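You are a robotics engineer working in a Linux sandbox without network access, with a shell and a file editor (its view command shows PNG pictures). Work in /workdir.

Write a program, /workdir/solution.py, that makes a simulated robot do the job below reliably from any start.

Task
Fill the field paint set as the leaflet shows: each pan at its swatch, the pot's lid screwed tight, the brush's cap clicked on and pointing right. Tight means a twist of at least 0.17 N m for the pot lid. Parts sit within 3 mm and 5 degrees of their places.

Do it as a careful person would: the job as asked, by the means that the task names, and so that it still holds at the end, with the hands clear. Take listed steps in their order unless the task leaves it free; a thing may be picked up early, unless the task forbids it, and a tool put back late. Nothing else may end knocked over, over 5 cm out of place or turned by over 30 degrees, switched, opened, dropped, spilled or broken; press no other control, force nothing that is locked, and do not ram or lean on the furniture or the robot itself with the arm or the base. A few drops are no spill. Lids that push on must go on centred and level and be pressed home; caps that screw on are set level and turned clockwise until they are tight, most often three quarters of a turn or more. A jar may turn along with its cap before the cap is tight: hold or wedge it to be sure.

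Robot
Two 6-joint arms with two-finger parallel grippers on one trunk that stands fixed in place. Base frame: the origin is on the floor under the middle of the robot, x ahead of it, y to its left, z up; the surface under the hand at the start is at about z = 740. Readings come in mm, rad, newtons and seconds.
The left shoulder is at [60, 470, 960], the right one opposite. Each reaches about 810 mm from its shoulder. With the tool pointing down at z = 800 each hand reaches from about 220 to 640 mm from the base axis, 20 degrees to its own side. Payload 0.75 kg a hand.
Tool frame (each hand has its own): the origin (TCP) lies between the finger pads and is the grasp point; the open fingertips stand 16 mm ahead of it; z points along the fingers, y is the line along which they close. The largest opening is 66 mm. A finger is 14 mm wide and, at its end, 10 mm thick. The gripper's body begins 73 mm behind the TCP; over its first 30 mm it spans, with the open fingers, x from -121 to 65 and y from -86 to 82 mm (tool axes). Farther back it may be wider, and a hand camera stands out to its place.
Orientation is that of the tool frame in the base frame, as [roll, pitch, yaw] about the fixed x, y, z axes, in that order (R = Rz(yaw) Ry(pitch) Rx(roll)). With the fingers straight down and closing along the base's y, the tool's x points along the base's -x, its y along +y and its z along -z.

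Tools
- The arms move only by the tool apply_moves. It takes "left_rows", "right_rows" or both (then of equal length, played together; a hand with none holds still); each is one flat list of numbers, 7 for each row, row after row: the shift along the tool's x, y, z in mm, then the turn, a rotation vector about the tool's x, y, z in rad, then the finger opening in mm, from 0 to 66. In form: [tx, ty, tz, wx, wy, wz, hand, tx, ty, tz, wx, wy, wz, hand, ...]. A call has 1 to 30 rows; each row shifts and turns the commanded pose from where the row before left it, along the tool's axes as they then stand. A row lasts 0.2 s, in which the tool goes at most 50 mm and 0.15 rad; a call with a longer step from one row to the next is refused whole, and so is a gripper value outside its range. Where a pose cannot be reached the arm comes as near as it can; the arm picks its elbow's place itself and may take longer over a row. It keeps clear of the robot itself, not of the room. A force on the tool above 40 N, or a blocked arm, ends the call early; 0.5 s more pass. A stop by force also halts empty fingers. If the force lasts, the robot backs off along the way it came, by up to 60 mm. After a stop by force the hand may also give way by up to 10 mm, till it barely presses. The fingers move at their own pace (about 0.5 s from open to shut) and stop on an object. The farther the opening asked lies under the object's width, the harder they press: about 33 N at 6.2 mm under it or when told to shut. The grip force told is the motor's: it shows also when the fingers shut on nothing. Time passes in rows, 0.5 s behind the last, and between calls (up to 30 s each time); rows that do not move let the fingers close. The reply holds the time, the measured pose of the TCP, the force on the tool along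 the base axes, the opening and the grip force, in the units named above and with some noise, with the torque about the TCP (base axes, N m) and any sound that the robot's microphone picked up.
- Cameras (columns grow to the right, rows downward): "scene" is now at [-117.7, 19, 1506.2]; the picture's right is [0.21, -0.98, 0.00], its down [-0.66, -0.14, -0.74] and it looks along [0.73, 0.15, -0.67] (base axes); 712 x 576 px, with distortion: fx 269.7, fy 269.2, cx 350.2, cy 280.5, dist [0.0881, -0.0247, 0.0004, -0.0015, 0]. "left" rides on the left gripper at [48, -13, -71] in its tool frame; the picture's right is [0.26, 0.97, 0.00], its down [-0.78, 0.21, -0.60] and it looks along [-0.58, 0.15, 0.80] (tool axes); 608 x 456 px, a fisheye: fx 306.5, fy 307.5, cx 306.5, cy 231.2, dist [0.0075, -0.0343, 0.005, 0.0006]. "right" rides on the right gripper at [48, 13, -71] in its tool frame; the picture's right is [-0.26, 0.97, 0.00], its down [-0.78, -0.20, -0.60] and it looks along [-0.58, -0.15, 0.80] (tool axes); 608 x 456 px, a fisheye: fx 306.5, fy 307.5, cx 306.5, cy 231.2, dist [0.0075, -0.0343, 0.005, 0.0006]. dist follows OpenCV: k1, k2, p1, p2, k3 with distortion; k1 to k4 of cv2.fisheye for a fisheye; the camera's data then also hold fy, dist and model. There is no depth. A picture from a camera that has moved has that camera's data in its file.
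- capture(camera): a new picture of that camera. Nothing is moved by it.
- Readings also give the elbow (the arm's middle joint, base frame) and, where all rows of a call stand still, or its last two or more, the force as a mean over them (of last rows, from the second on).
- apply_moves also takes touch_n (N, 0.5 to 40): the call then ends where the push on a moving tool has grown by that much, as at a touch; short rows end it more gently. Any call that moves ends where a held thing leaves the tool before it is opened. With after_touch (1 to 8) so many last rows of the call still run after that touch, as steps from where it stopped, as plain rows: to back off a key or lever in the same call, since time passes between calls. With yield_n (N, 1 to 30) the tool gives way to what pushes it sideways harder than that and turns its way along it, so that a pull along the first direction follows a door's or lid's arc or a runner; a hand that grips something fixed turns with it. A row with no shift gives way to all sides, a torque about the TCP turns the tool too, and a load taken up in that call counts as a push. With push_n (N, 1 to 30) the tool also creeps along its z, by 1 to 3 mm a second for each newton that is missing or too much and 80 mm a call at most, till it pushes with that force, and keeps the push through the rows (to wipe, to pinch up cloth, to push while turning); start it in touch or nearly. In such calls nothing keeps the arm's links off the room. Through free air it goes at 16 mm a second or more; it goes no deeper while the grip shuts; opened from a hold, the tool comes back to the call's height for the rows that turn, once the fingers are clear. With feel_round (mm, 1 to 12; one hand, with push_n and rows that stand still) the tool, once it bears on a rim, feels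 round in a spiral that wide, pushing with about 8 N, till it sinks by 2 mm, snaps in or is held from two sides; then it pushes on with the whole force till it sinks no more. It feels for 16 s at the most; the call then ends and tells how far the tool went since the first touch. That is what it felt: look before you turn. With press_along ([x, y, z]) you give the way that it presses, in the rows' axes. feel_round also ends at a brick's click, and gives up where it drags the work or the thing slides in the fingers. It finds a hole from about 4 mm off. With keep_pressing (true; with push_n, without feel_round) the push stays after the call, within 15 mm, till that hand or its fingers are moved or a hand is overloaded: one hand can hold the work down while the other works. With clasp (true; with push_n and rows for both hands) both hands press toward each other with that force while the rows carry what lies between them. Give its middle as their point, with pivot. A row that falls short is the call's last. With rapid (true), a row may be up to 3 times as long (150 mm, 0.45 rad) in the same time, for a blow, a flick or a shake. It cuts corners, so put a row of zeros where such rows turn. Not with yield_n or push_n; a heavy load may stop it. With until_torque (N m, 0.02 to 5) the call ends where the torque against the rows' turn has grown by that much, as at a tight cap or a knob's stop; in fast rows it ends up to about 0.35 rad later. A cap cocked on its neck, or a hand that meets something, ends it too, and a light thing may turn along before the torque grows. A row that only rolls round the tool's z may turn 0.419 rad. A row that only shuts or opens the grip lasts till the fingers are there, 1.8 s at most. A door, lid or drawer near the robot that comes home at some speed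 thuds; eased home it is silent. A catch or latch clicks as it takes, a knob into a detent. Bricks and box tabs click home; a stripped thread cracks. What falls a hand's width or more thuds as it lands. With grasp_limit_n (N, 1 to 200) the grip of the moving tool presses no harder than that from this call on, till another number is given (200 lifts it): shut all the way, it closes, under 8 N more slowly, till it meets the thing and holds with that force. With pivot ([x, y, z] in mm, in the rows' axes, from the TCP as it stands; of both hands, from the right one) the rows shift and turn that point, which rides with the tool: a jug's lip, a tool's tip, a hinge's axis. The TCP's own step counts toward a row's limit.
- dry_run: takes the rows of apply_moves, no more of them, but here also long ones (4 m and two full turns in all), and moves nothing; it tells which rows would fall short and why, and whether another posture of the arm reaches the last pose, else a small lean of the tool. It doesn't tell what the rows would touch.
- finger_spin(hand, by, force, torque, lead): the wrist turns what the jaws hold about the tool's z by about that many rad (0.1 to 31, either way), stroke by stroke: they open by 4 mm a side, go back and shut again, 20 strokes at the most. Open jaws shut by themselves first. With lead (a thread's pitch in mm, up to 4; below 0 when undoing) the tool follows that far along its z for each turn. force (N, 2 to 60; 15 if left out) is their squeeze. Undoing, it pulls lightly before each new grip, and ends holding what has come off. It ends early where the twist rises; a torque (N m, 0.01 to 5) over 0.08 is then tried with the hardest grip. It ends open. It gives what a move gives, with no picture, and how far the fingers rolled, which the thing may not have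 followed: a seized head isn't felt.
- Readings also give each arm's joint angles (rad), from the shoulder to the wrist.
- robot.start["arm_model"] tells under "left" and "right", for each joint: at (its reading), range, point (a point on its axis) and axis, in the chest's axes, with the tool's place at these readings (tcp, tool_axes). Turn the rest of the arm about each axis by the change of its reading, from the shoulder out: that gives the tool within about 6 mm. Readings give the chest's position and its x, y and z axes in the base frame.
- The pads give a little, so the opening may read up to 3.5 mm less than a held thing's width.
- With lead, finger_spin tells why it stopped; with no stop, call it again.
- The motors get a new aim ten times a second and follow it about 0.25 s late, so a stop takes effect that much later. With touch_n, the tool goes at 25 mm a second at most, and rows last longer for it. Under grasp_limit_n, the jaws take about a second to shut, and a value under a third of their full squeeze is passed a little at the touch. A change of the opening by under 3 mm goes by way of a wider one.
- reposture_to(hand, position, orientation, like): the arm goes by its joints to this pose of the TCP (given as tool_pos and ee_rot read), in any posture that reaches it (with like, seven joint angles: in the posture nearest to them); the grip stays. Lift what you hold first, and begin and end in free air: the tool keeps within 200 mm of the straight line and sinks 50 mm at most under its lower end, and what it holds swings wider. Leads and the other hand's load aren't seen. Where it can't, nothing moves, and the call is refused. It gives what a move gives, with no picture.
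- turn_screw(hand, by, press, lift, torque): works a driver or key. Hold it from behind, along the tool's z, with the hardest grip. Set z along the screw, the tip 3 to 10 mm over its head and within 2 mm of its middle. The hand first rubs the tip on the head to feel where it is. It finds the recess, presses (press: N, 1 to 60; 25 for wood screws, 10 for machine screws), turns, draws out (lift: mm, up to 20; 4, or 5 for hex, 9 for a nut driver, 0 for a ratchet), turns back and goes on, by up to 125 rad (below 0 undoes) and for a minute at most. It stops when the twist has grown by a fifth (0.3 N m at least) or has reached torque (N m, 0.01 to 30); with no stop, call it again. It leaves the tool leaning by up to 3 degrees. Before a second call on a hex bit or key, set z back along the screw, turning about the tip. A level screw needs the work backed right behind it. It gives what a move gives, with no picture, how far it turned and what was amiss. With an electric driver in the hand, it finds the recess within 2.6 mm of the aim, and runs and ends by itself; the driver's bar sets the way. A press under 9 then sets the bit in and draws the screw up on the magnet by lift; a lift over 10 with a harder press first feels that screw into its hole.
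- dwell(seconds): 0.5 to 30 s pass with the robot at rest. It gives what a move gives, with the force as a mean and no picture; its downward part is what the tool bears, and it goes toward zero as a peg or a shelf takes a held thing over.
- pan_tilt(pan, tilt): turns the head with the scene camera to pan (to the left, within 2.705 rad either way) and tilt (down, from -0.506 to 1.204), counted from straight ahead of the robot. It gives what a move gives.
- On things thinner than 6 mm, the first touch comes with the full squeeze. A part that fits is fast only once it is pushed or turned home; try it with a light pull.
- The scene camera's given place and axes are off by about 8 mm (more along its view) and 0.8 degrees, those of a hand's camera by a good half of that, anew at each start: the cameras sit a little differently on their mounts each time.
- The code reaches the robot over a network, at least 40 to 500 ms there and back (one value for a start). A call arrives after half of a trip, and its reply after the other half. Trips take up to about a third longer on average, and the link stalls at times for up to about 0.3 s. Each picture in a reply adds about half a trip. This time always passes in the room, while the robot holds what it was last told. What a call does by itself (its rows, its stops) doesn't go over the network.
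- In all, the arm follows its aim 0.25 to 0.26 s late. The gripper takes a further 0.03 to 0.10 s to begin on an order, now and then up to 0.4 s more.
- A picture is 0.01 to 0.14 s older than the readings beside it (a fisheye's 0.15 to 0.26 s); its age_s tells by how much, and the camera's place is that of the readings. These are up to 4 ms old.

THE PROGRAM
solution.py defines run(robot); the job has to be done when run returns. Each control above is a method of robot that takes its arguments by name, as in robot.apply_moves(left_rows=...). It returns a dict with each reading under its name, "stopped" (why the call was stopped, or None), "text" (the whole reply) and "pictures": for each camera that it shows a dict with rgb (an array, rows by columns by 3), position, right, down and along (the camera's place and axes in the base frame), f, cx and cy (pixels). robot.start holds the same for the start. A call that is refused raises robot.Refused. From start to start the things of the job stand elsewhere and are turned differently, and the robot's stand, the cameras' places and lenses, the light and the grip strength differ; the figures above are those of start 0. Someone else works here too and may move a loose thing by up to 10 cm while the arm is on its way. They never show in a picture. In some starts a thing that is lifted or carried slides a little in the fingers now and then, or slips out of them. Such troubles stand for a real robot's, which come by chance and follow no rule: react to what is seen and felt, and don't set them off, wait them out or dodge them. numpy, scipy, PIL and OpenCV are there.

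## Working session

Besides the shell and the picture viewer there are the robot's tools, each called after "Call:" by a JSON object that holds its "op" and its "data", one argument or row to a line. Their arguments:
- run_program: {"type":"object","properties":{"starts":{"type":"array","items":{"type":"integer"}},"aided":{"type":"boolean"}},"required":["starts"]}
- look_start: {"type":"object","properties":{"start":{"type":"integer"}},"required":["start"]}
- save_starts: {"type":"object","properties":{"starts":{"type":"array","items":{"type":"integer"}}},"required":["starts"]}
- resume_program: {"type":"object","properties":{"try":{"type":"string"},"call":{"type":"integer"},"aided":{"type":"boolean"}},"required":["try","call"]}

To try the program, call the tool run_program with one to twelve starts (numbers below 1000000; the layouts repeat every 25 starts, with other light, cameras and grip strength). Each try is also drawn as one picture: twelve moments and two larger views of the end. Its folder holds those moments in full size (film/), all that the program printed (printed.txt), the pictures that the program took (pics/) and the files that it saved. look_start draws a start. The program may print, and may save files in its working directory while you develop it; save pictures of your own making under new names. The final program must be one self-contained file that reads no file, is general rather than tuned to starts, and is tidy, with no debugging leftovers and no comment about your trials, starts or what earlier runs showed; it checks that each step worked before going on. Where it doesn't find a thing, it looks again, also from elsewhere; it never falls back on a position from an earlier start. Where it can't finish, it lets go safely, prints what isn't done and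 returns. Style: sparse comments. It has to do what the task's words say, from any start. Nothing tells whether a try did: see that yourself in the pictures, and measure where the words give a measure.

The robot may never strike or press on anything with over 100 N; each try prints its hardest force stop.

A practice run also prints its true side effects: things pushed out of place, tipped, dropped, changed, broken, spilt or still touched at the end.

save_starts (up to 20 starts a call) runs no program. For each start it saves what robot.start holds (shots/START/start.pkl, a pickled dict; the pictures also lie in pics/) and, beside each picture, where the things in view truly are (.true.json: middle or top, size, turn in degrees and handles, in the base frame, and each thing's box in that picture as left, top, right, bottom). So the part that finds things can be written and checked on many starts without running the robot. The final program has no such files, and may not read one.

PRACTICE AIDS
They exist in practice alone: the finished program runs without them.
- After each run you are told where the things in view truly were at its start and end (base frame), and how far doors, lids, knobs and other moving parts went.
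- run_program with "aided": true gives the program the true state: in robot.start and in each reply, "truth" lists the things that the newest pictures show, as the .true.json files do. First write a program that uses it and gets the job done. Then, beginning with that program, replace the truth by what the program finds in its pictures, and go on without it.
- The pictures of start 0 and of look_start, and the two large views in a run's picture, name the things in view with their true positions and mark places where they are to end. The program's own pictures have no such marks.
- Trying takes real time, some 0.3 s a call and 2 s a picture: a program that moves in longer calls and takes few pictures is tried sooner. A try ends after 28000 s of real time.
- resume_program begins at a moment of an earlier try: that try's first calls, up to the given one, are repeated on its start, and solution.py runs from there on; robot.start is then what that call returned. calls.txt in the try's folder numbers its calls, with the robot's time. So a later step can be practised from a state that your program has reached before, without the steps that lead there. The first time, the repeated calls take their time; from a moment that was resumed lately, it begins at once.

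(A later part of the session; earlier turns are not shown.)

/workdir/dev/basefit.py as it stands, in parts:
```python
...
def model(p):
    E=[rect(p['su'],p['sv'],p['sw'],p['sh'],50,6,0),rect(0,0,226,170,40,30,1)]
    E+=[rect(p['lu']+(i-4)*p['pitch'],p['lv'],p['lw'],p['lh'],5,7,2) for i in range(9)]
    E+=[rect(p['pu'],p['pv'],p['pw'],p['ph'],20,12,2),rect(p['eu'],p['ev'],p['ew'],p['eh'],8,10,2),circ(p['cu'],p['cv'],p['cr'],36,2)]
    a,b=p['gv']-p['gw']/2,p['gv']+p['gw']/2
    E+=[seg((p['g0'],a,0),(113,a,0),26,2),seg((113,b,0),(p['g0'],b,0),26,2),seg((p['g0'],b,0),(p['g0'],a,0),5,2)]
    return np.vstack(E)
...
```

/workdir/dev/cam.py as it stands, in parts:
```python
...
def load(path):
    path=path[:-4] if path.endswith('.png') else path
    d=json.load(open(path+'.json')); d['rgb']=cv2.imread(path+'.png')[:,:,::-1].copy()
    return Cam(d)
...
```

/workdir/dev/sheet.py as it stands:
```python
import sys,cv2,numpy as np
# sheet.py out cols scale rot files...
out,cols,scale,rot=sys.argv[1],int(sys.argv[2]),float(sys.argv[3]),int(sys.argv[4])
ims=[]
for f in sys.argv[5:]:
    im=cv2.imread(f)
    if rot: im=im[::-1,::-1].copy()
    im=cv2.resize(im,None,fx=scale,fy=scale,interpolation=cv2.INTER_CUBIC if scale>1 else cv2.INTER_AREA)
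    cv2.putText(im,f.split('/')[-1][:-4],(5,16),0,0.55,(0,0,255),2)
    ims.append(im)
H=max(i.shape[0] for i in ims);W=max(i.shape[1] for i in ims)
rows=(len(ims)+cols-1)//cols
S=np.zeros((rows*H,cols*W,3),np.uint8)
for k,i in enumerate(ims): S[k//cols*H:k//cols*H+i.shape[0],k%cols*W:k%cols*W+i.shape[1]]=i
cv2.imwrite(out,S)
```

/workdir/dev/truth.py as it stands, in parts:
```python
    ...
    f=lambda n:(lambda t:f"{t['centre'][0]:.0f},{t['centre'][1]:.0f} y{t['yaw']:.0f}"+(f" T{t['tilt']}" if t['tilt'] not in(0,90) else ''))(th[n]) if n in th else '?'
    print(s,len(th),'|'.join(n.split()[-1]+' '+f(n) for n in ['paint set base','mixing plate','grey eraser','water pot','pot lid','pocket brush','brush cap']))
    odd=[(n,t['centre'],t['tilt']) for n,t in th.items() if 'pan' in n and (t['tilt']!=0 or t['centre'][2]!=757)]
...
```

View /workdir/dev/img/a.png

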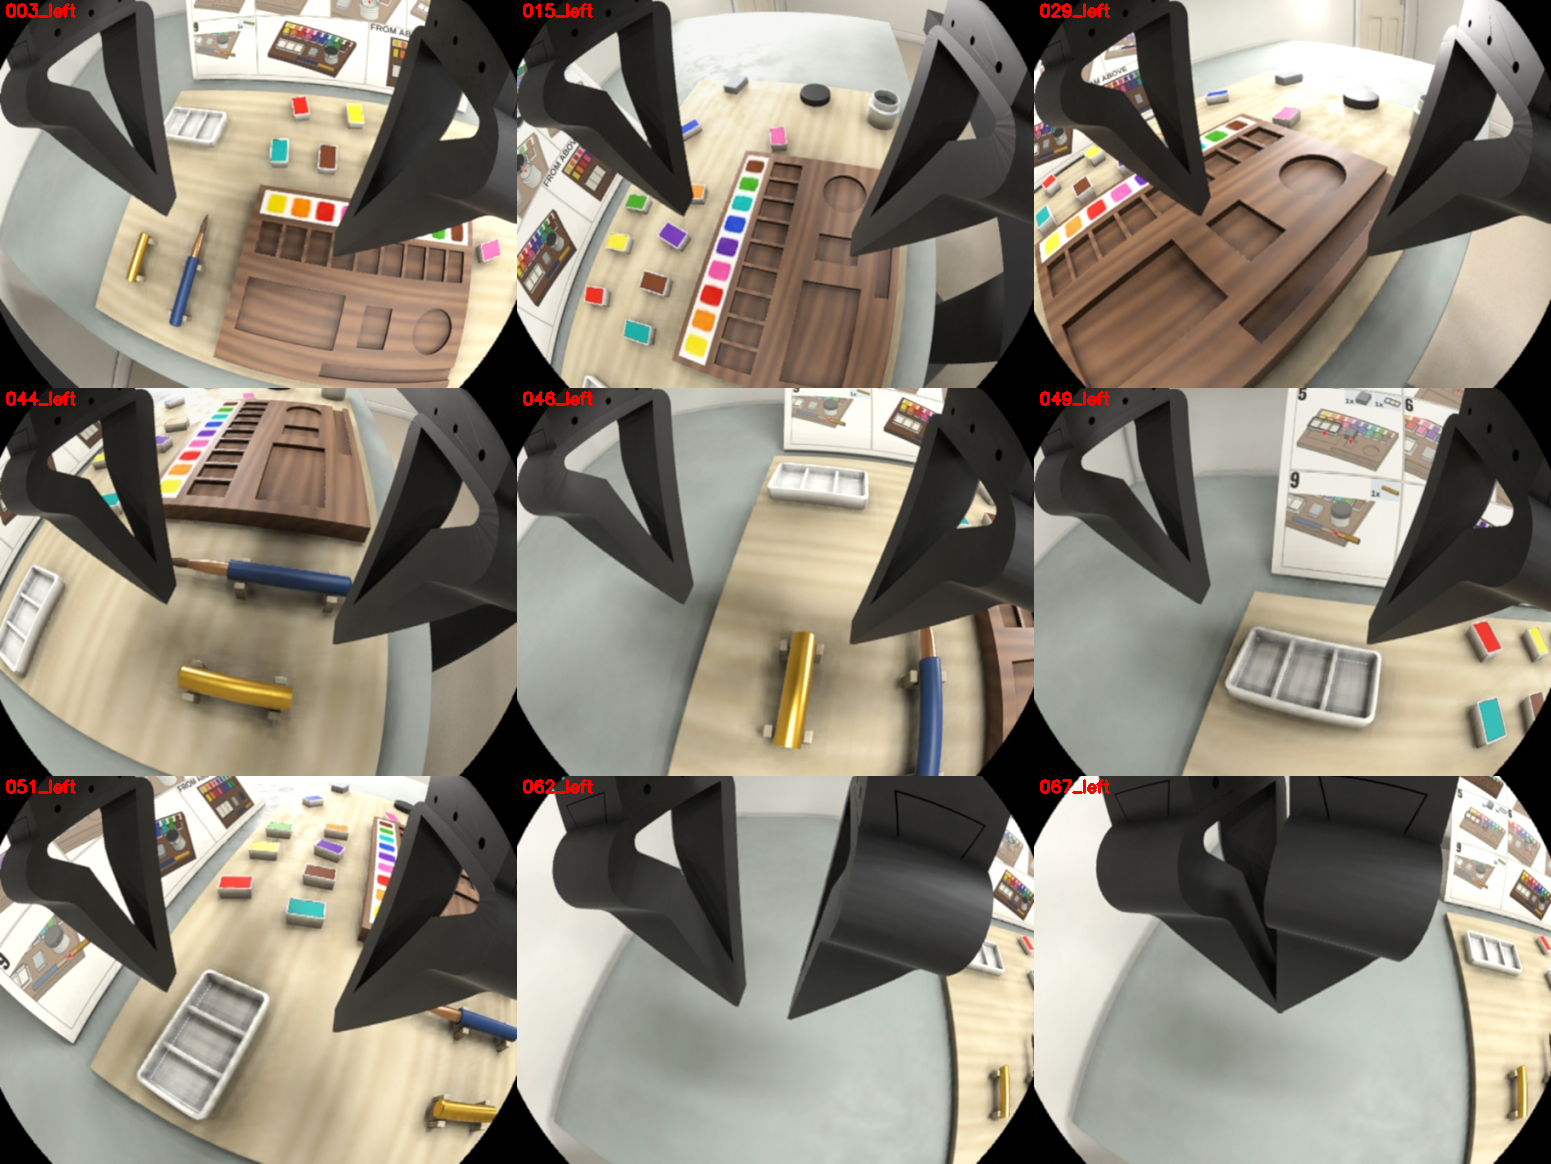

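```bash
cd /workdir; python3 dev/sheet.py dev/img/a.png 5 0.52 1 $(for s in 0 2 3 4 5 6 7 8 9 10 11 12 13 15 17 18 20 21 22 23; do echo shots/$s/pics/000_right.png; done); P=runs/007_start1/pics; python3 dev/sheet.py dev/img/b.png 2 1.2 1 $P/111_right.png $P/114_right.png $P/116_right.png $P/119_right.png; python3 - <<'E'
import pickle,json
d=pickle.load(open('/workdir/shots/1/start.pkl','rb'))
print({k:v for k,v in d['pictures']['left'].items() if k!='rgb'})
print(d['arm_model']['left']); print([k for k in d])
E
```

```text
{'position': array([ 283.2,  111.5, 1064.9]), 'right': array([-0.254 ,  0.9671,  0.0109]), 'down': array([0.7801, 0.1982, 0.5934]), 'along': array([ 0.5718,  0.1593, -0.8048]), 'f': 306.5, 'cx': 306.5, 'cy': 231.2, 'fy': 307.5, 'dist': array([ 0.0075, -0.0343,  0.005 ,  0.0006]), 'model': 'fisheye', 'age_s': 0.158}
{'at': [0.90408, 0.2899, 0.0, 1.4022, 0.00017, 1.46102, 0.90181], 'range': [[-3.05433, 3.05433], [-1.81514, 1.22173], [0.0, 0.0], [0.03491, 3.10669], [-3.05433, 3.05433], [-1.8326, 2.19911], [-3.05433, 3.05433]], 'point': [[60.0, 470.0, -48.0], [60.0, 470.0, 0.0], [60.0, 470.0, 0.0], [148.3, 357.8, 270.5], [271.1, 201.8, 246.3], [332.5, 123.8, 234.2], [331.7, 124.7, 129.5]], 'axis': [[0.0, 0.0, -1.0], [0.7858, 0.6184, 0.0], [0.0, 0.0, 0.0], [0.7858, 0.6184, 0.0], [-0.6139, 0.7801, 0.1209], [0.7858, 0.6185, -0.0002], [0.0072, -0.0088, 0.9999]], 'slides': [False, False, False, False, False, False, False], 'tcp': [331.1, 125.5, 34.5], 'tool_axes': [[-1.0, 0.0015, 0.0064], [0.0015, 1.0, 0.0088], [-0.0064, 0.0088, -0.9999]]}
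['stopped', 'text', 'time_s', 'left_tool_pos', 'left_ee_rot', 'left_ft_force', 'left_moment', 'left_gripper_width', 'left_gripper_force', 'left_joint angles', 'left_elbow', 'right_tool_pos', 'right_ee_rot', 'right_ft_force', 'right_moment', 'right_gripper_width', 'right_gripper_force', 'right_joint angles', 'right_elbow', 'chest position', 'chest axes', 'head pan, tilt', 'pictures', 'arm_model']
```

View /workdir/dev/img/a.png

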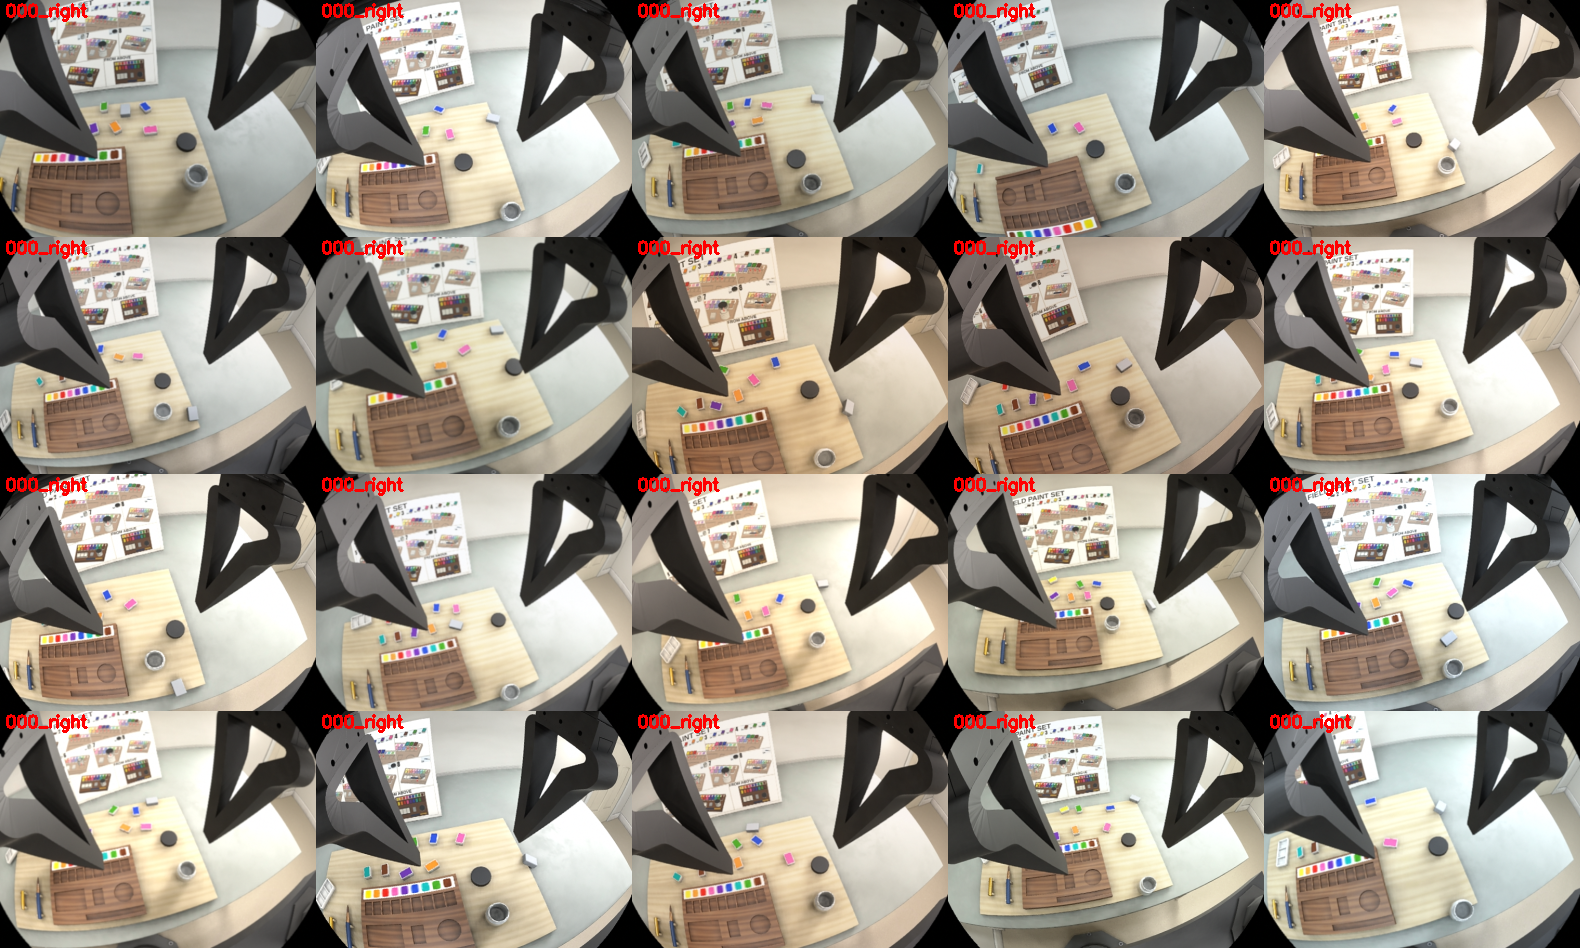

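View /workdir/dev/img/b.png

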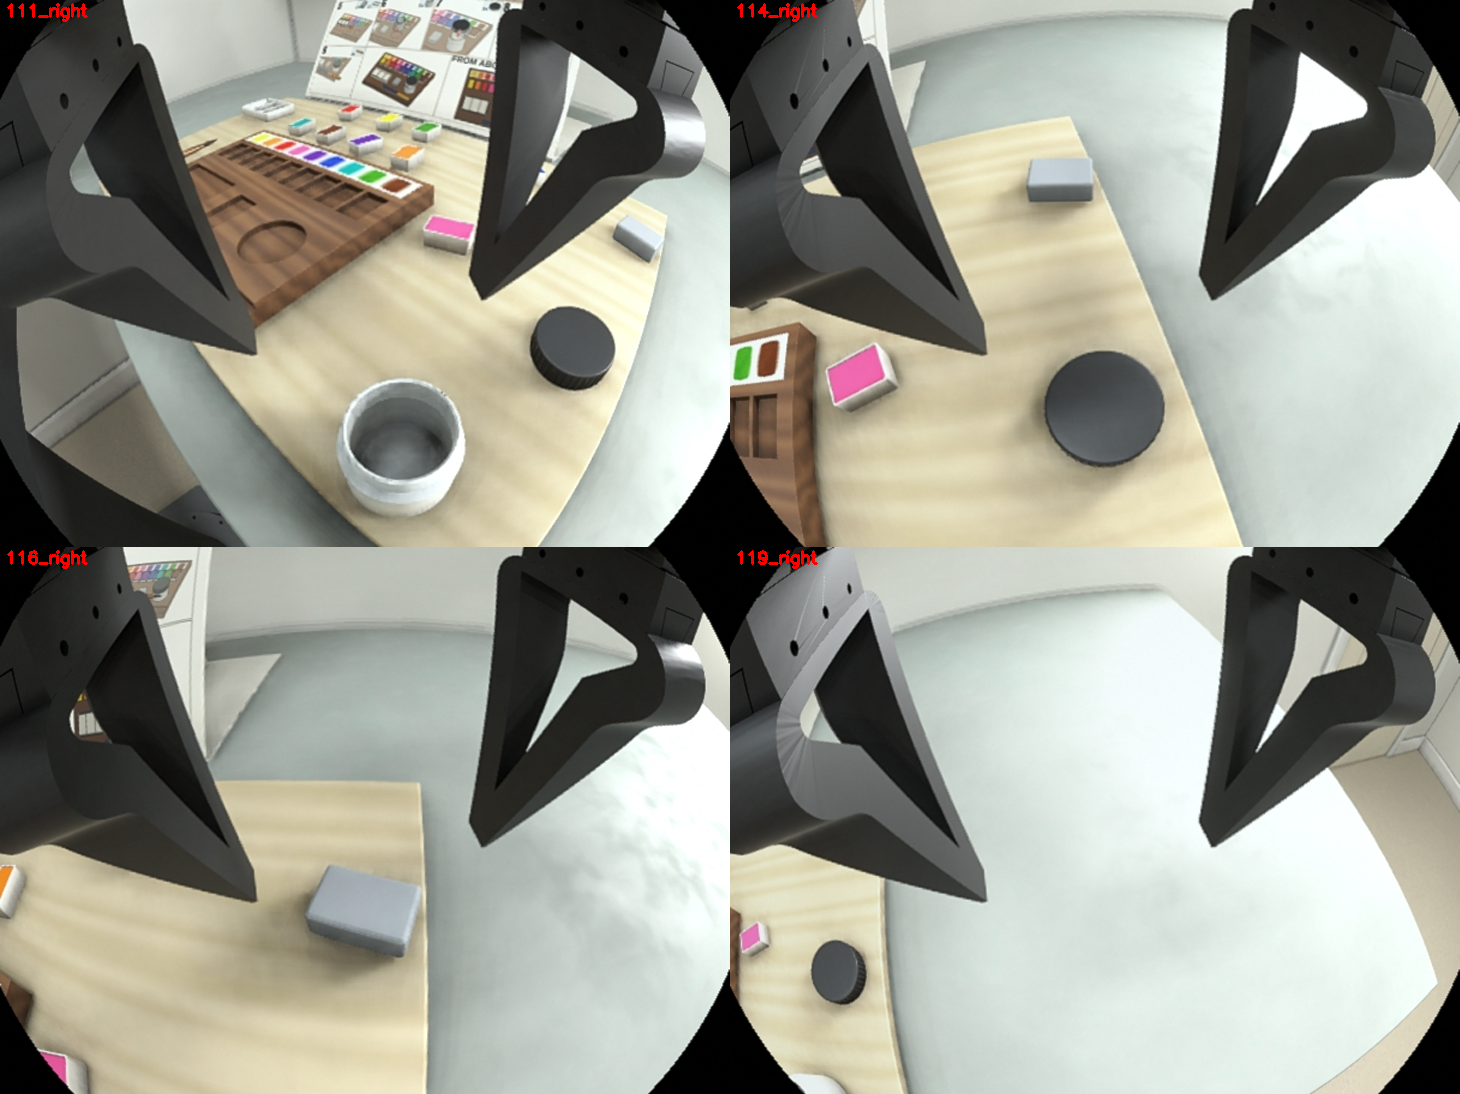

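```bash
mkdir -p /workdir/dev/src && cd /workdir/dev/src && cat > a_geometry.py <<'E'
"""Fills the field paint set: pans, eraser, mixing plate, pot and lid, brush and cap.

Lengths are in mm and poses are 4x4 matrices in the robot's base frame. A hand's pose is that
of its fingertips, and a thing's pose is that of its middle.
"""
from itertools import product

import cv2
import numpy as np
from scipy.optimize import least_squares
from scipy.spatial.transform import Rotation

DEG = np.pi / 180
UP = np.array([0.0, 0.0, 1.0])
TABLE_Z, MAT_Z, BASE_Z = 740.0, 751.0, 769.0


class Trouble(Exception):
    """A step did not go as meant."""


# ---------------------------------------------------------------- geometry

def turn(vector):
    return Rotation.from_rotvec(vector).as_matrix()


def rotvec(matrix):
    return Rotation.from_matrix(matrix[..., :3, :3]).as_rotvec()


def frame(position=(0, 0, 0), rotation=np.eye(3)):
    pose = np.eye(4)
    pose[:3, :3], pose[:3, 3] = rotation, position
    return pose


def flat(x, y, z, yaw=0.0):
    return frame((x, y, z), turn(UP * yaw))


def shifted(pose, shift):
    return frame(pose[:3, 3] + shift, pose[:3, :3])


def raised(pose, height):
    return shifted(pose, UP * height)


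def carry(pose, points):
    return np.asarray(points, float) @ pose[:3, :3].T + pose[:3, 3]


def yaw_of(pose):
    return np.arctan2(pose[1, 0] - pose[0, 1], pose[0, 0] + pose[1, 1])


def tilt_of(pose):
    return np.arccos(np.clip(pose[2, 2], -1, 1))


def wrap(angle, period=2 * np.pi):
    return (angle + period / 2) % period - period / 2


def unit(vector):
    return vector / (np.linalg.norm(vector, axis=-1, keepdims=True) + 1e-12)


def apart(a, b):
    return np.linalg.norm(a[:2, 3] - b[:2, 3])


def pointing(heading, lean=0.0, roll=0.0):
    """Fingers down with the camera looking toward heading; a lean swings the tips that way."""
    return Rotation.from_euler('xyz', [roll, -lean, heading]).as_matrix() @ np.diag([-1.0, 1, -1])


def corners(size):
    return np.array(list(product((-0.5, 0.5), repeat=3))) * size


inv = np.linalg.inv
norm = np.linalg.norm
E
cat > b_view.py <<'E'


# ---------------------------------------------------------------- pictures and edge fitting

ANY, BRIGHTER, DARKER = np.zeros(3), np.full(3, 1 / 3), np.full(3, -1 / 3)


class View:
    """A hand camera's fisheye picture with the camera's pose."""

    def __init__(self, picture, pose):
        self.image = picture['rgb'].astype(np.float32)
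        self.focal = np.array([picture['f'], picture['fy']])
        self.centre = np.array([picture['cx'], picture['cy']])
        self.dist = np.r_[picture['dist'][::-1], 1]
        self.pose = pose
        self.free = np.zeros(self.image.shape[:2], np.uint8)
        lit = cv2.convexHull(cv2.findNonZero((self.image.max(2) > 25).astype(np.uint8)))
        cv2.fillConvexPoly(self.free, lit, 1)
        self.free = cv2.erode(self.free, np.ones((9, 9)), borderValue=0)

    @property
    def eye(self):
        return self.pose[:3, 3]

    def project(self, points):
        local = (np.asarray(points, float) - self.eye) @ self.pose[:3, :3]
        radius = np.hypot(local[..., 0], local[..., 1]) + 1e-9
        angle = np.minimum(np.arctan2(radius, local[..., 2]), 1.5)
        scale = angle * np.polyval(self.dist, angle ** 2) / radius
        return local[..., :2] * scale[..., None] * self.focal + self.centre

    def rays(self, pixels):
        plane = (np.asarray(pixels, float) - self.centre) / self.focal
        angle = radius = norm(plane, axis=-1, keepdims=True)
        for _ in range(8):
            angle = radius / np.polyval(self.dist, angle ** 2)
        return np.concatenate([unit(plane) * np.sin(angle), np.cos(angle)], -1) @ self.pose[:3, :3].T

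    def on_level(self, pixels, z):
        rays = self.rays(pixels)
        return self.eye + rays * (z - self.eye[2]) / np.minimum(rays[..., 2:], -0.02)

    def without(self, solids, margin=2):
        """The mask of free pixels less the outlines of these convex solids."""
        free = self.free.copy()
        for points in solids:
            between = (points[:, None] + points[None]).reshape(-1, 3) / 2
            hull = cv2.convexHull(self.project(between).round().astype(np.int32))
            cv2.fillConvexPoly(free, hull, 0)
            cv2.polylines(free, [hull], True, 0, 2 * margin + 1)
        return free


def sample(image, pixels, mode=cv2.INTER_LINEAR):
    grid = np.asarray(pixels, np.float32)
    values = cv2.remap(image, grid.reshape(len(grid), -1, 2), None, mode)
    return values.reshape(grid.shape[:-1] + image.shape[2:])


def line(a, b, change=ANY, step=3.0, trim=1.5):
    """Edge points: place, direction, and the change of colour from the edge's left to its right."""
    a, b = np.array(a, float), np.array(b, float)
    length, way = norm(b - a), unit(b - a)
    along = np.linspace(trim, length - trim, max(2, round(length / step)))
    return np.c_[a + along[:, None] * way, np.tile(np.r_[way, change], (len(along), 1))]


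def rectangle(x, y, z, width, length, change=ANY, step=3.0, trim=1.5):
    ends = [(x + a * width / 2, y + b * length / 2, z) for a, b in ((-1, -1), (1, -1), (1, 1), (-1, 1))]
    return np.vstack([line(ends[i - 1], ends[i], change, step, trim) for i in range(4)])


def ring(x, y, z, radius, change=ANY, count=48):
    angle = np.arange(count) * 2 * np.pi / count
    cos, sin, zero = np.cos(angle), np.sin(angle), np.zeros(count)
    return np.c_[x + radius * cos, y + radius * sin, z + zero, -sin, cos, zero, np.tile(change, (count, 1))]


def edge_pixels(view, edges, pose):
    pixels = view.project(carry(pose, edges[:, :3]))
    along = unit(view.project(carry(pose, edges[:, :3] + edges[:, 3:6])) - pixels)
    return pixels, along, along[:, ::-1] * [-1, 1]


def response(steps, change):
    signed = (steps * change).sum(-1)
    return np.where(change.any(-1), signed, norm(steps, axis=-1) / np.sqrt(3))


def find_edges(view, edges, pose, reach):
    """Where the picture shows each edge point, looking up to reach pixels across it."""
    pixels, along, across = edge_pixels(view, edges, pose)
    offsets = np.arange(-reach - 1.25, reach + 1.3, 0.5)
    grid = pixels[:, None] + across[:, None] * offsets[:, None]
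    profile = sum(sample(view.image, grid + along[:, None] * side) for side in (-1.5, 0, 1.5)) / 3
    steps = response(profile[:, 3:] - profile[:, :-3], edges[:, None, 6:])
    offsets = offsets[1:-4] + 0.75
    before, here, after = steps[:, :-2], steps[:, 1:-1], steps[:, 2:]
    peaks = here * ((here >= before) & (here > after))
    best = (np.minimum(peaks, 30 + peaks / 4) * np.exp(-(offsets / (reach + 1)) ** 2)).argmax(1)
    pick = np.arange(len(edges)), best
    bend = np.minimum(before[pick] - 2 * here[pick] + after[pick], -1e-6)
    offset = offsets[best] + 0.25 * np.clip((before[pick] - after[pick]) / bend, -1, 1)
    return pixels + across * offset[:, None], across, peaks[pick]


def pose_jacobian(view, points, pose):
    """Pixels moved for a shift along, and a turn about, each of the pose's own axes."""
    pixels = view.project(carry(pose, points))
    moves = [np.tile(axis, (len(points), 1)) for axis in np.eye(3)] + [np.cross(axis, points) for axis in np.eye(3)]
    return np.stack([(view.project(carry(pose, points + move * 1e-3)) - pixels) * 1e3 for move in moves], -1)


class Fit:
    """The pose at which a model's edges lie best on a picture, held to a prior by spread."""

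    def __init__(self, view, model, prior, spread, reaches, free=None, start=None, faint=4.0):
        free = view.free if free is None else free
        stiffness = np.diag(0.7 / np.square(spread))
        self.pose = prior if start is None else start
        self.count, self.share, self.support, self.error = 0, 0.0, 0, np.array(spread, float)
        for reach in reaches:
            edges = model(carry(inv(self.pose), view.eye))
            edges = edges[sample(free, view.project(carry(self.pose, edges[:, :3])), cv2.INTER_NEAREST) > 0]
            if len(edges) < 6:
                self.count, self.share, self.support = 0, 0.0, 0
                return
            found, across, strength = find_edges(view, edges, self.pose, reach)
            trust = np.clip(strength / faint - 0.7, 0, 1)
            slope = np.einsum('ni,nij->nj', across, pose_jacobian(view, edges[:, :3], self.pose))
            for scale in (reach / 2, reach / 3, reach / 5, reach / 6):
                miss = ((found - view.project(carry(self.pose, edges[:, :3]))) * across).sum(1)
                weight = trust / (1 + (miss / (scale + 0.2)) ** 2)
                back = inv(self.pose) @ prior
                normal = slope.T @ (slope * weight[:, None]) + stiffness
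                step = np.linalg.solve(normal, slope.T @ (weight * miss) + stiffness @ np.r_[back[:3, 3], rotvec(back)])
                self.pose = self.pose @ frame(step[:3], turn(step[3:]))
        good = (np.abs(miss) < 0.9) & (strength > faint)
        self.count, self.support, self.share = len(edges), good.sum(), good.mean()
        self.error = np.sqrt(np.diag(inv(normal)))
        self.edges, self.good, self.miss, self.found = edges, good, miss, found  #dev


def sweep(view, edges, pose, moves, free=None, blur=1.5, cap=12.0):
    """Scores small moves of a pose (rows of shift and turn) by the picture's slopes on the edges."""
    free = view.free if free is None else free
    smooth = cv2.GaussianBlur(view.image, (0, 0), blur)
    slopes = [cv2.Sobel(smooth, -1, *order, scale=blur / 4) * free[..., None] for order in ((1, 0), (0, 1))]
    pixels, _, across = edge_pixels(view, edges, pose)
    grid = pixels[:, None] + np.einsum('nij,mj->nmi', pose_jacobian(view, edges[:, :3], pose), moves)
    steps = sum(sample(slopes[i], grid) * across[:, i, None, None] for i in (0, 1))
    return np.clip(response(steps, edges[:, None, 6:]), 0, cap).mean(0)


def grid_of(**spans):
    """All moves made of the given values of x, y, z and yaw."""
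    axes = [spans.get(name, [0]) for name in ('x', 'y', 'z', 'roll', 'pitch', 'yaw')]
    return np.stack(np.meshgrid(*axes), -1).reshape(-1, 6).astype(float)
E
cat > c_arm.py <<'E'


# ---------------------------------------------------------------- arms

TIP = frame((2.7, 0, 16.5))
OPEN = 66.0
FINGER = [np.array([(-5, 0, 0), (5, 0, 0), (-5, 2, 0), (5, 2, 0),
                    (-18, 3, -36), (13, 3, -36), (-18, 17, -36), (13, 17, -36)], float),
          np.array([(-18, 2, -33), (18, 2, -33), (-18, 30, -33), (18, 30, -33),
                    (-30, 3, -85), (22, 3, -85), (-30, 45, -85), (22, 45, -85)], float)]
FRICTION = np.array([2.5, 19.0, 7.0, 5.0, 5.0, 4.0]) * 1e-3
SAG = np.array([0.0, -25.0, 0.0, 0.0, 0.0, 0.0]) * 1e-3
JOINTS = [0, 1, 3, 4, 5, 6]


def fingers(width):
    """The fingers as convex solids in the hand's frame."""
    return [(part + (0, width / 2, 0)) * (1, side, 1) for side in (1, -1) for part in FINGER]


def finger_edges(width):
    y, edges = width / 2 + 0.14, []
    outline = np.array([(11.25, y + 14.07, -30), (4.92, y + 1.89, 0), (4.92, y, 0), (-4.92, y, 0), (-18.84, y + 3.72, -40)])
    for side in (1, -1):
        for i in (0, 2, 3):
            edges.append(line(*(outline[i:i + 2] * (1, side, 1)), BRIGHTER * -side, step=2.0, trim=1.2))
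    return np.vstack(edges)


class Chain:
    """An arm's kinematics, for many postures at once."""

    def __init__(self, model, chest):
        self.rest = np.array(model['at'])[JOINTS]
        self.range = np.array(model['range'])[JOINTS]
        self.points = np.array(model['point'])[JOINTS] + chest
        self.axes = unit(np.array(model['axis'])[JOINTS])
        self.end = frame(np.array(model['tcp']) + chest, turn(rotvec(np.array(model['tool_axes']).T))) @ TIP
        self.shoulder = self.points[1]
        self.wrist = carry(inv(self.end), self.points[4])
        self.reach = norm(self.points[2] - self.points[1]) + norm(self.points[4] - self.points[2])

    def forward(self, q):
        q = np.atleast_2d(q)
        pose = np.tile(np.eye(4), (len(q), 1, 1))
        axes, points = [], []
        for i, (axis, point) in enumerate(zip(self.axes, self.points)):
            axes.append(pose[:, :3, :3] @ axis)
            points.append(pose[:, :3, :3] @ point + pose[:, :3, 3])
            cross, angle = np.cross(np.eye(3), axis), (q[:, i] - self.rest[i])[:, None, None]
            step = np.tile(np.eye(4), (len(q), 1, 1))
            step[:, :3, :3] += np.sin(angle) * cross + (1 - np.cos(angle)) * (cross @ cross)
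            step[:, :3, 3] = point - step[:, :3, :3] @ point
            pose = pose @ step
        pose = pose @ self.end
        axes, points = np.stack(axes, 1), np.stack(points, 1)
        jacobian = np.concatenate([np.cross(axes, pose[:, None, :3, 3] - points), axes], 2)
        return pose, jacobian.transpose(0, 2, 1)

    def pose(self, q):
        return self.forward(q)[0].reshape(np.shape(q)[:-1] + (4, 4))

    def solve(self, poses, seed):
        """Joint angles for the poses, and by how much each is missed."""
        goal = np.reshape(poses, (-1, 4, 4))
        q = np.broadcast_to(seed, (len(goal), 6)).copy()
        weight = np.array([1, 1, 1, 200, 200, 200.0])
        for _ in range(40):
            pose, jacobian = self.forward(q)
            miss = np.c_[goal[:, :3, 3] - pose[:, :3, 3], rotvec(goal[:, :3, :3] @ pose[:, :3, :3].transpose(0, 2, 1))] * weight
            if np.abs(miss).max() < 0.003:
                break
            slope = (jacobian * weight[:, None]).transpose(0, 2, 1)
            step = np.linalg.solve(slope @ slope.transpose(0, 2, 1) + 4 * np.eye(6), slope @ miss[..., None])[..., 0]
            q += step / np.maximum(1, np.abs(step).max(1, keepdims=True) / 0.3)
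        return q.reshape(np.shape(poses)[:-2] + (6,)), np.abs(miss).max(1)

    def stretch(self, poses):
        wrist = poses[..., :3, :3] @ self.wrist + poses[..., :3, 3]
        return norm(wrist - self.shoulder, axis=-1)


class Arm:
    """Moves a hand to true poses, allowing for the joints' offsets and friction."""

    def __init__(self, robot, side):
        self.robot, self.side = robot, side
        self.chain = Chain(robot.start['arm_model'][side], np.array(robot.start['chest position']).round())
        self.offset = np.zeros(6)
        self.way = np.zeros(6)
        self.opening = OPEN
        self.read(robot.start)
        self.command = self.chain.pose(self.q + self.lag(self.q, self.way))
        self.stated_mount = self.mount = inv(self.chain.pose(self.q)) @ self.stated(robot.start['pictures'][side])

    @staticmethod
    def stated(picture):
        axes = np.array([picture['right'], picture['down'], picture['along']]).T
        return frame(picture['position'], turn(rotvec(axes)))

    def read(self, reply):
        def get(name):
            return np.array(reply[f'{self.side}_{name}'], float)
        tool = frame(get('tool_pos'), Rotation.from_euler('xyz', get('ee_rot')).as_matrix())
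        self.q = self.chain.solve(tool @ TIP, get('joint angles')[JOINTS])[0]
        self.width = float(get('gripper_width'))
        self.force = np.array(reply.get(f'{self.side}_mean force', get('ft_force')), float)
        self.moment = get('moment')
        self.stopped = reply['stopped']
        self.reply = reply  #dev

    @property
    def pose(self):
        return self.chain.pose(self.q + self.offset)

    def lag(self, q, way):
        return SAG + FRICTION * way

    def postures(self, poses):
        """True joint angles for the poses, with NaN where one is out of comfortable reach."""
        poses = np.reshape(poses, (-1, 4, 4))
        q = np.full((len(poses), 6), np.nan)
        near = self.chain.stretch(poses) < self.chain.reach - 7
        if near.any():
            q[near], miss = self.chain.solve(poses[near], self.chain.rest)
            q[:, 5] = wrap(q[:, 5])
            read = q[near] - self.offset
            inside = (read > self.chain.range[:, 0] + 0.08) & (read < self.chain.range[:, 1] - 0.08)
            fine = (miss < 0.1) & inside.all(1) & (np.abs(read[:, 3]) < 1.7) & (read[:, 4] > 0.3) & (read[:, 2] > 0.12)
            q[np.flatnonzero(near)[~fine]] = np.nan
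        return q

    def reaches(self, *poses):
        return not np.isnan(self.postures(np.array(poses))).any()

    def path(self, q, goal, pace):
        """Joint angles from q to a pose: the wrist goes straight and the fingertips rise evenly."""
        end = self.postures(goal)[0]
        if np.isnan(end).any():
            raise Trouble(f'the {self.side} hand cannot reach {goal[:3, 3].round()}')
        start = self.chain.pose(q)
        rows = max(norm(goal[:3, 3] - start[:3, 3]) / pace, norm(rotvec(inv(start) @ goal)) / 0.13, abs(end - q)[5] / 0.2)
        share = np.linspace(0, 1, int(rows) + 2)[1:, None]
        seeds = q + share * (end - q)
        poses = self.chain.pose(seeds)
        wrists = [carry(pose, self.chain.wrist) for pose in (start, goal)]
        poses[:, :3, 3] = wrists[0] + share * (wrists[1] - wrists[0]) - poses[:, :3, :3] @ self.chain.wrist
        poses[:, 2, 3] = start[2, 3] + share[:, 0] * (goal[2, 3] - start[2, 3])
        return self.chain.solve(poses, seeds)[0]

    def rows_to(self, command):
        step = inv(self.command @ inv(TIP)) @ command @ inv(TIP)
        count = int(max(norm(step[:3, 3]) / 49, norm(rotvec(step)) / 0.148)) + 1
        spin = rotvec(step) / count
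        self.command = command
        return [[*(turn(-i * spin) @ step[:3, 3] / count), *spin, self.opening] for i in range(count)]

    def go(self, *steps, pace=38.0, last=None, rest=1, **options):
        """Goes through poses; a number among them is a new opening of the fingers."""
        rows, q, first = [], self.q + self.offset, self.q
        for i, step in enumerate(steps):
            if np.isscalar(step):
                self.opening = float(np.clip(step, 0, OPEN))
                rows.append([0.0] * 6 + [self.opening])
                continue
            for ahead in self.path(q, step, last if last and i == len(steps) - 1 else pace):
                self.way = np.clip(self.way + (ahead - q) / 1e-3, -1, 1)
                q = ahead
                rows += self.rows_to(self.chain.pose(q - self.offset + self.lag(q, self.way)))
        self.play(rows + [[0.0] * 6 + [self.opening]] * rest, **options)
        self.note('go', aim=q - self.offset, first=first, n=len(rows), options=options)  #dev
        return self.stopped

    def play(self, rows, **options):
        for i in range(0, len(rows), 30):
            self.read(self.robot.apply_moves(**{f'{self.side}_rows': np.ravel(rows[i:i + 30]).tolist()}, **options))
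            if self.stopped:
                self.way = np.zeros(6)
                self.command = self.chain.pose(self.q)
                break

    def look(self):
        picture = self.robot.capture(camera=self.side)['pictures'][self.side]
        self.q = self.chain.solve(self.stated(picture) @ inv(self.stated_mount), self.q)[0]
        return self.view(picture, self.q, self.width)

    def view(self, picture, q, width):
        hand = self.chain.pose(q + self.offset)
        view = View(picture, hand @ self.mount)
        view.arm, view.picture, view.q, view.width = self, picture, q, width
        view.free = view.without([carry(hand, part) for part in fingers(width)], 3)
        return view

    def find_fingers(self, views):
        """Finds where the camera sits from the open fingers' outline, which all these views share."""
        view = View(views[0].picture, self.stated_mount)
        view.image = np.minimum(np.max([v.image for v in views], 0), 170)
        edges = finger_edges(views[0].width)
        moves = grid_of(x=np.arange(-12, 12.1, 1), y=np.arange(-12, 12.1, 1), z=np.arange(-14, 14.1, 2))
        start = frame(moves[sweep(view, edges, np.eye(4), moves, blur=2.5, cap=30).argmax(), :3])
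        fit = Fit(view, lambda eye: edges, np.eye(4), (5, 5, 7, 0.004, 0.004, 0.004), (9, 6, 4, 2, 2), start=start, faint=10)
        if fit.share < 0.6:
            raise Trouble(f'the {self.side} fingers were not made out')
        self.mount = inv(fit.pose) @ self.stated_mount
        return fit
E
cat > d_base.py <<'E'


# ---------------------------------------------------------------- the paint set's base

# Hues of the swatches from left to right; the base's x runs to the right, its z starts at its top.
HUES = {'yellow': 55, 'orange': 31, 'red': 2, 'pink': 328, 'purple': 268,
        'blue': 225, 'teal': 177, 'green': 108, 'brown': 18}
SWATCHES = np.array([((i - 4) * 23.0, 68.2, 0) for i in range(9)])
GROOVE_Y, GROOVE_END, GROOVE_WIDTH = -71.0, -18.0, 13.3
BASE_SIZE = np.array([226.0, 170.0, 18.0])
HOLLOWS = {f'{name} pan': (x, 34.0, 19.8, 30.8) for name, x in zip(HUES, SWATCHES[:, 0])}
HOLLOWS.update({'mixing plate': (-58.0, -28.0, 86.2, 49.3), 'eraser': (17.0, -28.0, 25.2, 37.2)})
POT_HOLLOW = (76.0, -28.0, 21.6)
STRIP_EDGES = rectangle(0, 68.2, 0, 212, 24, DARKER, step=4)
OUTER_EDGES = rectangle(0, 0, 0, *BASE_SIZE[:2], BRIGHTER, step=5)
HOLLOW_EDGES = np.vstack([rectangle(x, y, 0, w, l, BRIGHTER, step=4) for x, y, w, l in HOLLOWS.values()]
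                         + [ring(*POT_HOLLOW[:2], 0, POT_HOLLOW[2], BRIGHTER, 36),
                            rectangle(47.5, GROOVE_Y, 0, 131, GROOVE_WIDTH, BRIGHTER, step=5)])
HOLLOW_EDGES = HOLLOW_EDGES[HOLLOW_EDGES[:, 0] < 112]


def base_rim(eye):
    facing = (np.cross(OUTER_EDGES[:, 3:6], UP) * (eye - OUTER_EDGES[:, :3])).sum(1) > 0
    feet = OUTER_EDGES[facing] - np.r_[UP * BASE_SIZE[2], np.zeros(6)]
    return np.vstack([STRIP_EDGES, OUTER_EDGES[~facing], feet[::2]])


def base_edges(eye):
    return np.vstack([base_rim(eye), HOLLOW_EDGES])


def paint_masks(image):
    """For each paint, the pixels that may be of its colour."""
    hue, saturation, value = cv2.split(cv2.cvtColor(image / 255, cv2.COLOR_RGB2HSV))
    off = {name: np.abs(wrap(hue - centre, 360)) for name, centre in HUES.items()}
    bright = value / np.percentile(value, 75)
    masks = {name: (off[name] < 22) & (saturation > 0.3) & (bright > 0.25) for name in HUES}
    masks['yellow'] = (off['yellow'] < 11) & (saturation > 0.5) & (bright > 0.6)
    masks['orange'] = (off['orange'] < 14) & (saturation > 0.6) & (bright > 0.75)
    masks['red'] = (off['red'] < 10) & (saturation > 0.6) & (bright > 0.55)
    masks['pink'] &= np.abs(wrap(hue - 322, 360)) < 24
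    masks['brown'] = (off['brown'] < 13) & (saturation > 0.5) & (bright < 0.8) & (bright > 0.15)
    return masks


def blobs(mask, least):
    count, labels, stats, centres = cv2.connectedComponentsWithStats(mask.astype(np.uint8), connectivity=4)
    return [(centres[i], labels == i) for i in range(1, count) if stats[i, 4] >= least]


def base_from_swatches(view):
    """Rough poses of the base from colours that stand in a row as its swatches do."""
    masks = paint_masks(view.image)
    marks = [(i, centre) for i, name in enumerate(list(HUES)[:8]) for centre, _ in blobs(masks[name] & (view.free > 0), 14)]
    if len(marks) < 3:
        return []
    order, pixels = np.array([mark[0] for mark in marks]), np.array([mark[1] for mark in marks])
    places = view.on_level(pixels, BASE_Z)[:, :2]
    rows = []
    for a, b in zip(*np.nonzero(order[None] > order[:, None] + 1)):
        step = (places[b] - places[a]) / (order[b] - order[a])
        if 18 < norm(step) < 29:
            miss = norm(places - places[a] - np.outer(order - order[a], step), axis=1)
            pose = flat(*(places[a] + (4 - order[a]) * step), BASE_Z, np.arctan2(step[1], step[0])) @ frame(-SWATCHES[4])
            rows.append((np.maximum(0, 5 - miss).sum(), miss < 4, pose))
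    guesses = []
    for _, member, pose in sorted(rows, key=lambda row: -row[0]):
        if member.sum() >= 3 and all(apart(pose, other) > 20 for other in guesses) and len(guesses) < 3:
            def misses(x):
                moved = pose @ frame(x[:3], turn(x[3:]))
                return np.r_[(view.project(carry(moved, SWATCHES[order[member]])) - pixels[member]).ravel(), x[:3] / 20, x[3:] / 0.05]
            x = least_squares(misses, np.zeros(6), loss='soft_l1').x
            guesses.append(pose @ frame(x[:3], turn(x[3:])))
    return guesses


def swatches_agree(view, pose, free):
    pixels = view.project(carry(pose, SWATCHES[:8]))
    seen = sample(free, pixels, cv2.INTER_NEAREST) > 0
    hue = cv2.cvtColor(sample(view.image, pixels)[None] / 255, cv2.COLOR_RGB2HSV)[0, :, 0]
    right = np.abs(wrap(hue - list(HUES.values())[:8], 360)) < 20
    return right[seen].sum() >= 0.7 * seen.sum()


def fit_base(view, guess, solids=(), slack=1.0):
    """The base's pose near a guess, or None. Solids, given in the base's frame, hide parts of it."""
    free = view.without([carry(guess, points) for points in solids], 3)
    spread = np.array([20, 20, 3 * slack, 0.01 * slack, 0.01 * slack, 0.1])
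    rough = Fit(view, base_rim, guess, spread, (8, 10, 6), free)
    free = view.without([carry(rough.pose, points) for points in solids], 2)
    fit = Fit(view, base_edges, guess, spread, (5, 3, 2, 2), free, rough.pose)
    view.last_base = fit  #dev
    if fit.support > 60 and fit.share > 0.55 and swatches_agree(view, fit.pose, free):
        return fit
    return None


def find_base(view, guess=None, solids=(), slack=1.0):
    fit = None if guess is None else fit_base(view, guess, solids, slack)
    if fit is None or fit.share < 0.7:
        fits = [fit] + [fit_base(view, pose, solids, 3 * slack) for pose in base_from_swatches(view)]
        fit = max(filter(None, fits), key=lambda f: f.support, default=None)
    return fit


def calibrate(arms, sightings):
    """Sets joint offsets and camera turns so that the base is seen level, at its height and at rest."""
    owner = np.array([arms.index(arm) for arm, _, _ in sightings])
    joints, seen = (np.array([sighting[i] for sighting in sightings]) for i in (1, 2))
    turned = [rotvec(arm.mount @ inv(arm.stated_mount)) for arm in arms]

    def misses(x):
        poses = np.empty_like(seen)
        for i, (arm, part) in enumerate(zip(arms, x.reshape(2, 9))):
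            if (owner == i).any():
                mount = frame(rotation=turn(part[6:] - turned[i])) @ arm.mount
                poses[owner == i] = arm.chain.pose(joints[owner == i] + part[:6]) @ mount @ seen[owner == i]
        yaws = np.arctan2(poses[:, 1, 0], poses[:, 0, 0])
        prior = x.reshape(2, 9) / (0.015, 0.05, 0.05, 0.05, 0.05, 0.05, 0.007, 0.007, 0.007)
        return np.r_[poses[:, :2, 2].ravel() / 0.004, (poses[:, 2, 3] - BASE_Z) / 0.7,
                     np.diff(poses[:, :2, 3], axis=0).ravel(), wrap(np.diff(yaws)) / 0.005, prior.ravel()]

    x = np.ravel([np.r_[arm.offset, spin] for arm, spin in zip(arms, turned)])
    for loss in ('soft_l1', 'cauchy'):
        x = least_squares(misses, x, loss=loss, f_scale=2.0, x_scale=0.01, max_nfev=15).x
    residual = misses(x)  #dev
    for arm, part, spin in zip(arms, x.reshape(2, 9), turned):
        arm.offset, arm.mount = part[:6], frame(rotation=turn(part[6:] - spin)) @ arm.mount
    return residual  #dev
E
cat > ../build.py <<'E'
import sys,glob,re
src=''.join(open(f).read() for f in sorted(glob.glob('/workdir/dev/src/*.py')))
open('/workdir/dev/core.py','w').write(src)
if len(sys.argv)>1 and sys.argv[1]=='final':
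    open('/workdir/solution.py','w').write(''.join(l for l in src.splitlines(True) if not l.rstrip().endswith('#dev')))
elif len(sys.argv)>1:
    open('/workdir/solution.py','w').write(src+'\n\n'+open('/workdir/dev/hooks.py').read()+'\n\n'+open(sys.argv[1]).read())
E
cat > ../draw.py <<'E'
import cv2,numpy as np
from core import *
def show(view,fits=(),scale=2,crop=None,free=None,label='',pts=(),gamma=1):
    im=255*(view.image[:,:,::-1]/255)**gamma
    f=view.free if free is None else free
    im=im.astype(np.uint8).copy()
    x0,y0,x1,y1=crop or (0,0,608,456)
    x0,y0=max(0,int(x0)),max(0,int(y0));x1,y1=min(608,int(x1)),min(456,int(y1))
    im=cv2.resize(im[y0:y1,x0:x1],None,fx=scale,fy=scale,interpolation=cv2.INTER_CUBIC)
    fm=cv2.resize(f[y0:y1,x0:x1],(im.shape[1],im.shape[0]),interpolation=cv2.INTER_NEAREST)
    cv2.drawContours(im,cv2.findContours(fm,cv2.RETR_LIST,cv2.CHAIN_APPROX_NONE)[0],-1,(255,0,255),1)
    def dot(u,c,r=1.5): cv2.circle(im,tuple((((u-[x0,y0]+0.5)*scale-0.5)*8).round().astype(int).tolist()),int(r*8),c,-1,cv2.LINE_AA,3)
    for fit in fits:
        if fit is None or not hasattr(fit,'edges'): continue
        for u,g in zip(view.project(carry(fit.pose,fit.edges[:,:3])),fit.good): dot(u,(0,200,0) if g else (0,0,255),1.2)
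    for p in pts:
        for u in view.project(np.atleast_2d(p)): dot(u,(255,255,0),1.2)
    im=im[::-1,::-1].copy()
    cv2.putText(im,label,(4,14),0,0.5,(0,0,0),3);cv2.putText(im,label,(4,14),0,0.5,(0,255,255),1)
    return im
def around(view,p,r):
    u=view.project(np.array(p,float));u=np.clip(u,r,[608-r,456-r]);return (u[0]-r,u[1]-r,u[0]+r,u[1]+r)
def sheet(ims,cols,out='/workdir/dev/img/a.png'):
    H=max(i.shape[0] for i in ims);W=max(i.shape[1] for i in ims);S=np.zeros(((len(ims)+cols-1)//cols*H,cols*W,3),np.uint8)
    for k,i in enumerate(ims): S[k//cols*H:k//cols*H+i.shape[0],k%cols*W:k%cols*W+i.shape[1]]=i
    cv2.imwrite(out,S)
np.set_printoptions(precision=2,suppress=True,linewidth=170)
E
cd .. && python3 build.py && cat > t1.py <<'E'
import pickle,time
from draw import *
class R: pass
am,log=pickle.load(open('/workdir/runs/007_start1/log.pkl','rb'))
rb=R();rb.start=pickle.load(open('/workdir/shots/1/start.pkl','rb'))
arms=[Arm(rb,h) for h in('left','right')];A=dict(zip(('left','right'),arms))
def V(k):
    h,r,pic=log[k][:3];a=A[h];a.read(r);q=a.chain.solve(a.stated(pic)@inv(a.stated_mount),a.q)[0];return a.view(pic,q,a.width)
for h,ks in(('left',[1,2,4,5,6]),('right',[27,28,29,31,32])):
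    t=time.time();f=A[h].find_fingers([V(k) for k in ks]);print(h,f.share,f.pose[:3,3],rotvec(f.pose)/DEG,time.time()-t)
ks=list(range(16))+list(range(27,43));S=[]
for k in ks:
    v=V(k);t=time.time();f=find_base(v,slack=3)
    if f: S.append((v.arm,v.q,inv(v.pose)@f.pose))
    print(k,f and (f.count,round(f.share,2),f.pose[:3,3]),'%.2f'%(time.time()-t),end=' | ')
t=time.time();r=calibrate(arms,S);print('\n',time.time()-t,[(a.offset/DEG,rotvec(a.mount@inv(a.stated_mount))/DEG) for a in arms])
G=S[0][0].chain.pose(S[0][1]+S[0][0].offset)@S[0][0].mount@S[0][2]
for k in ks:
    v=V(k);f=find_base(v,G);print(k,f and (f.count,round(f.share,2),f.pose[:3,3],(f.pose[:2,2]/DEG),round(yaw_of(f.pose)/DEG,2)))
ims=[]
for k in(1,8,21,23,24,31): v=V(k);f=find_base(v,G);ims.append(show(v,[f],0.9,gamma=0.7))
sheet(ims,3)
E
python3 t1.py
```

```text
Traceback (most recent call last):
  File "/workdir/dev/t1.py", line 10, in <module>
    t=time.time();f=A[h].find_fingers([V(k) for k in ks]);print(h,f.share,f.pose[:3,3],rotvec(f.pose)/DEG,time.time()-t)
                    ~~~~~~~~~~~~~~~~~^^^^^^^^^^^^^^^^^^^^
  File "/workdir/dev/core.py", line 446, in find_fingers
    raise Trouble(f'the {self.side} fingers were not made out')
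core.Trouble: the left fingers were not made out
```

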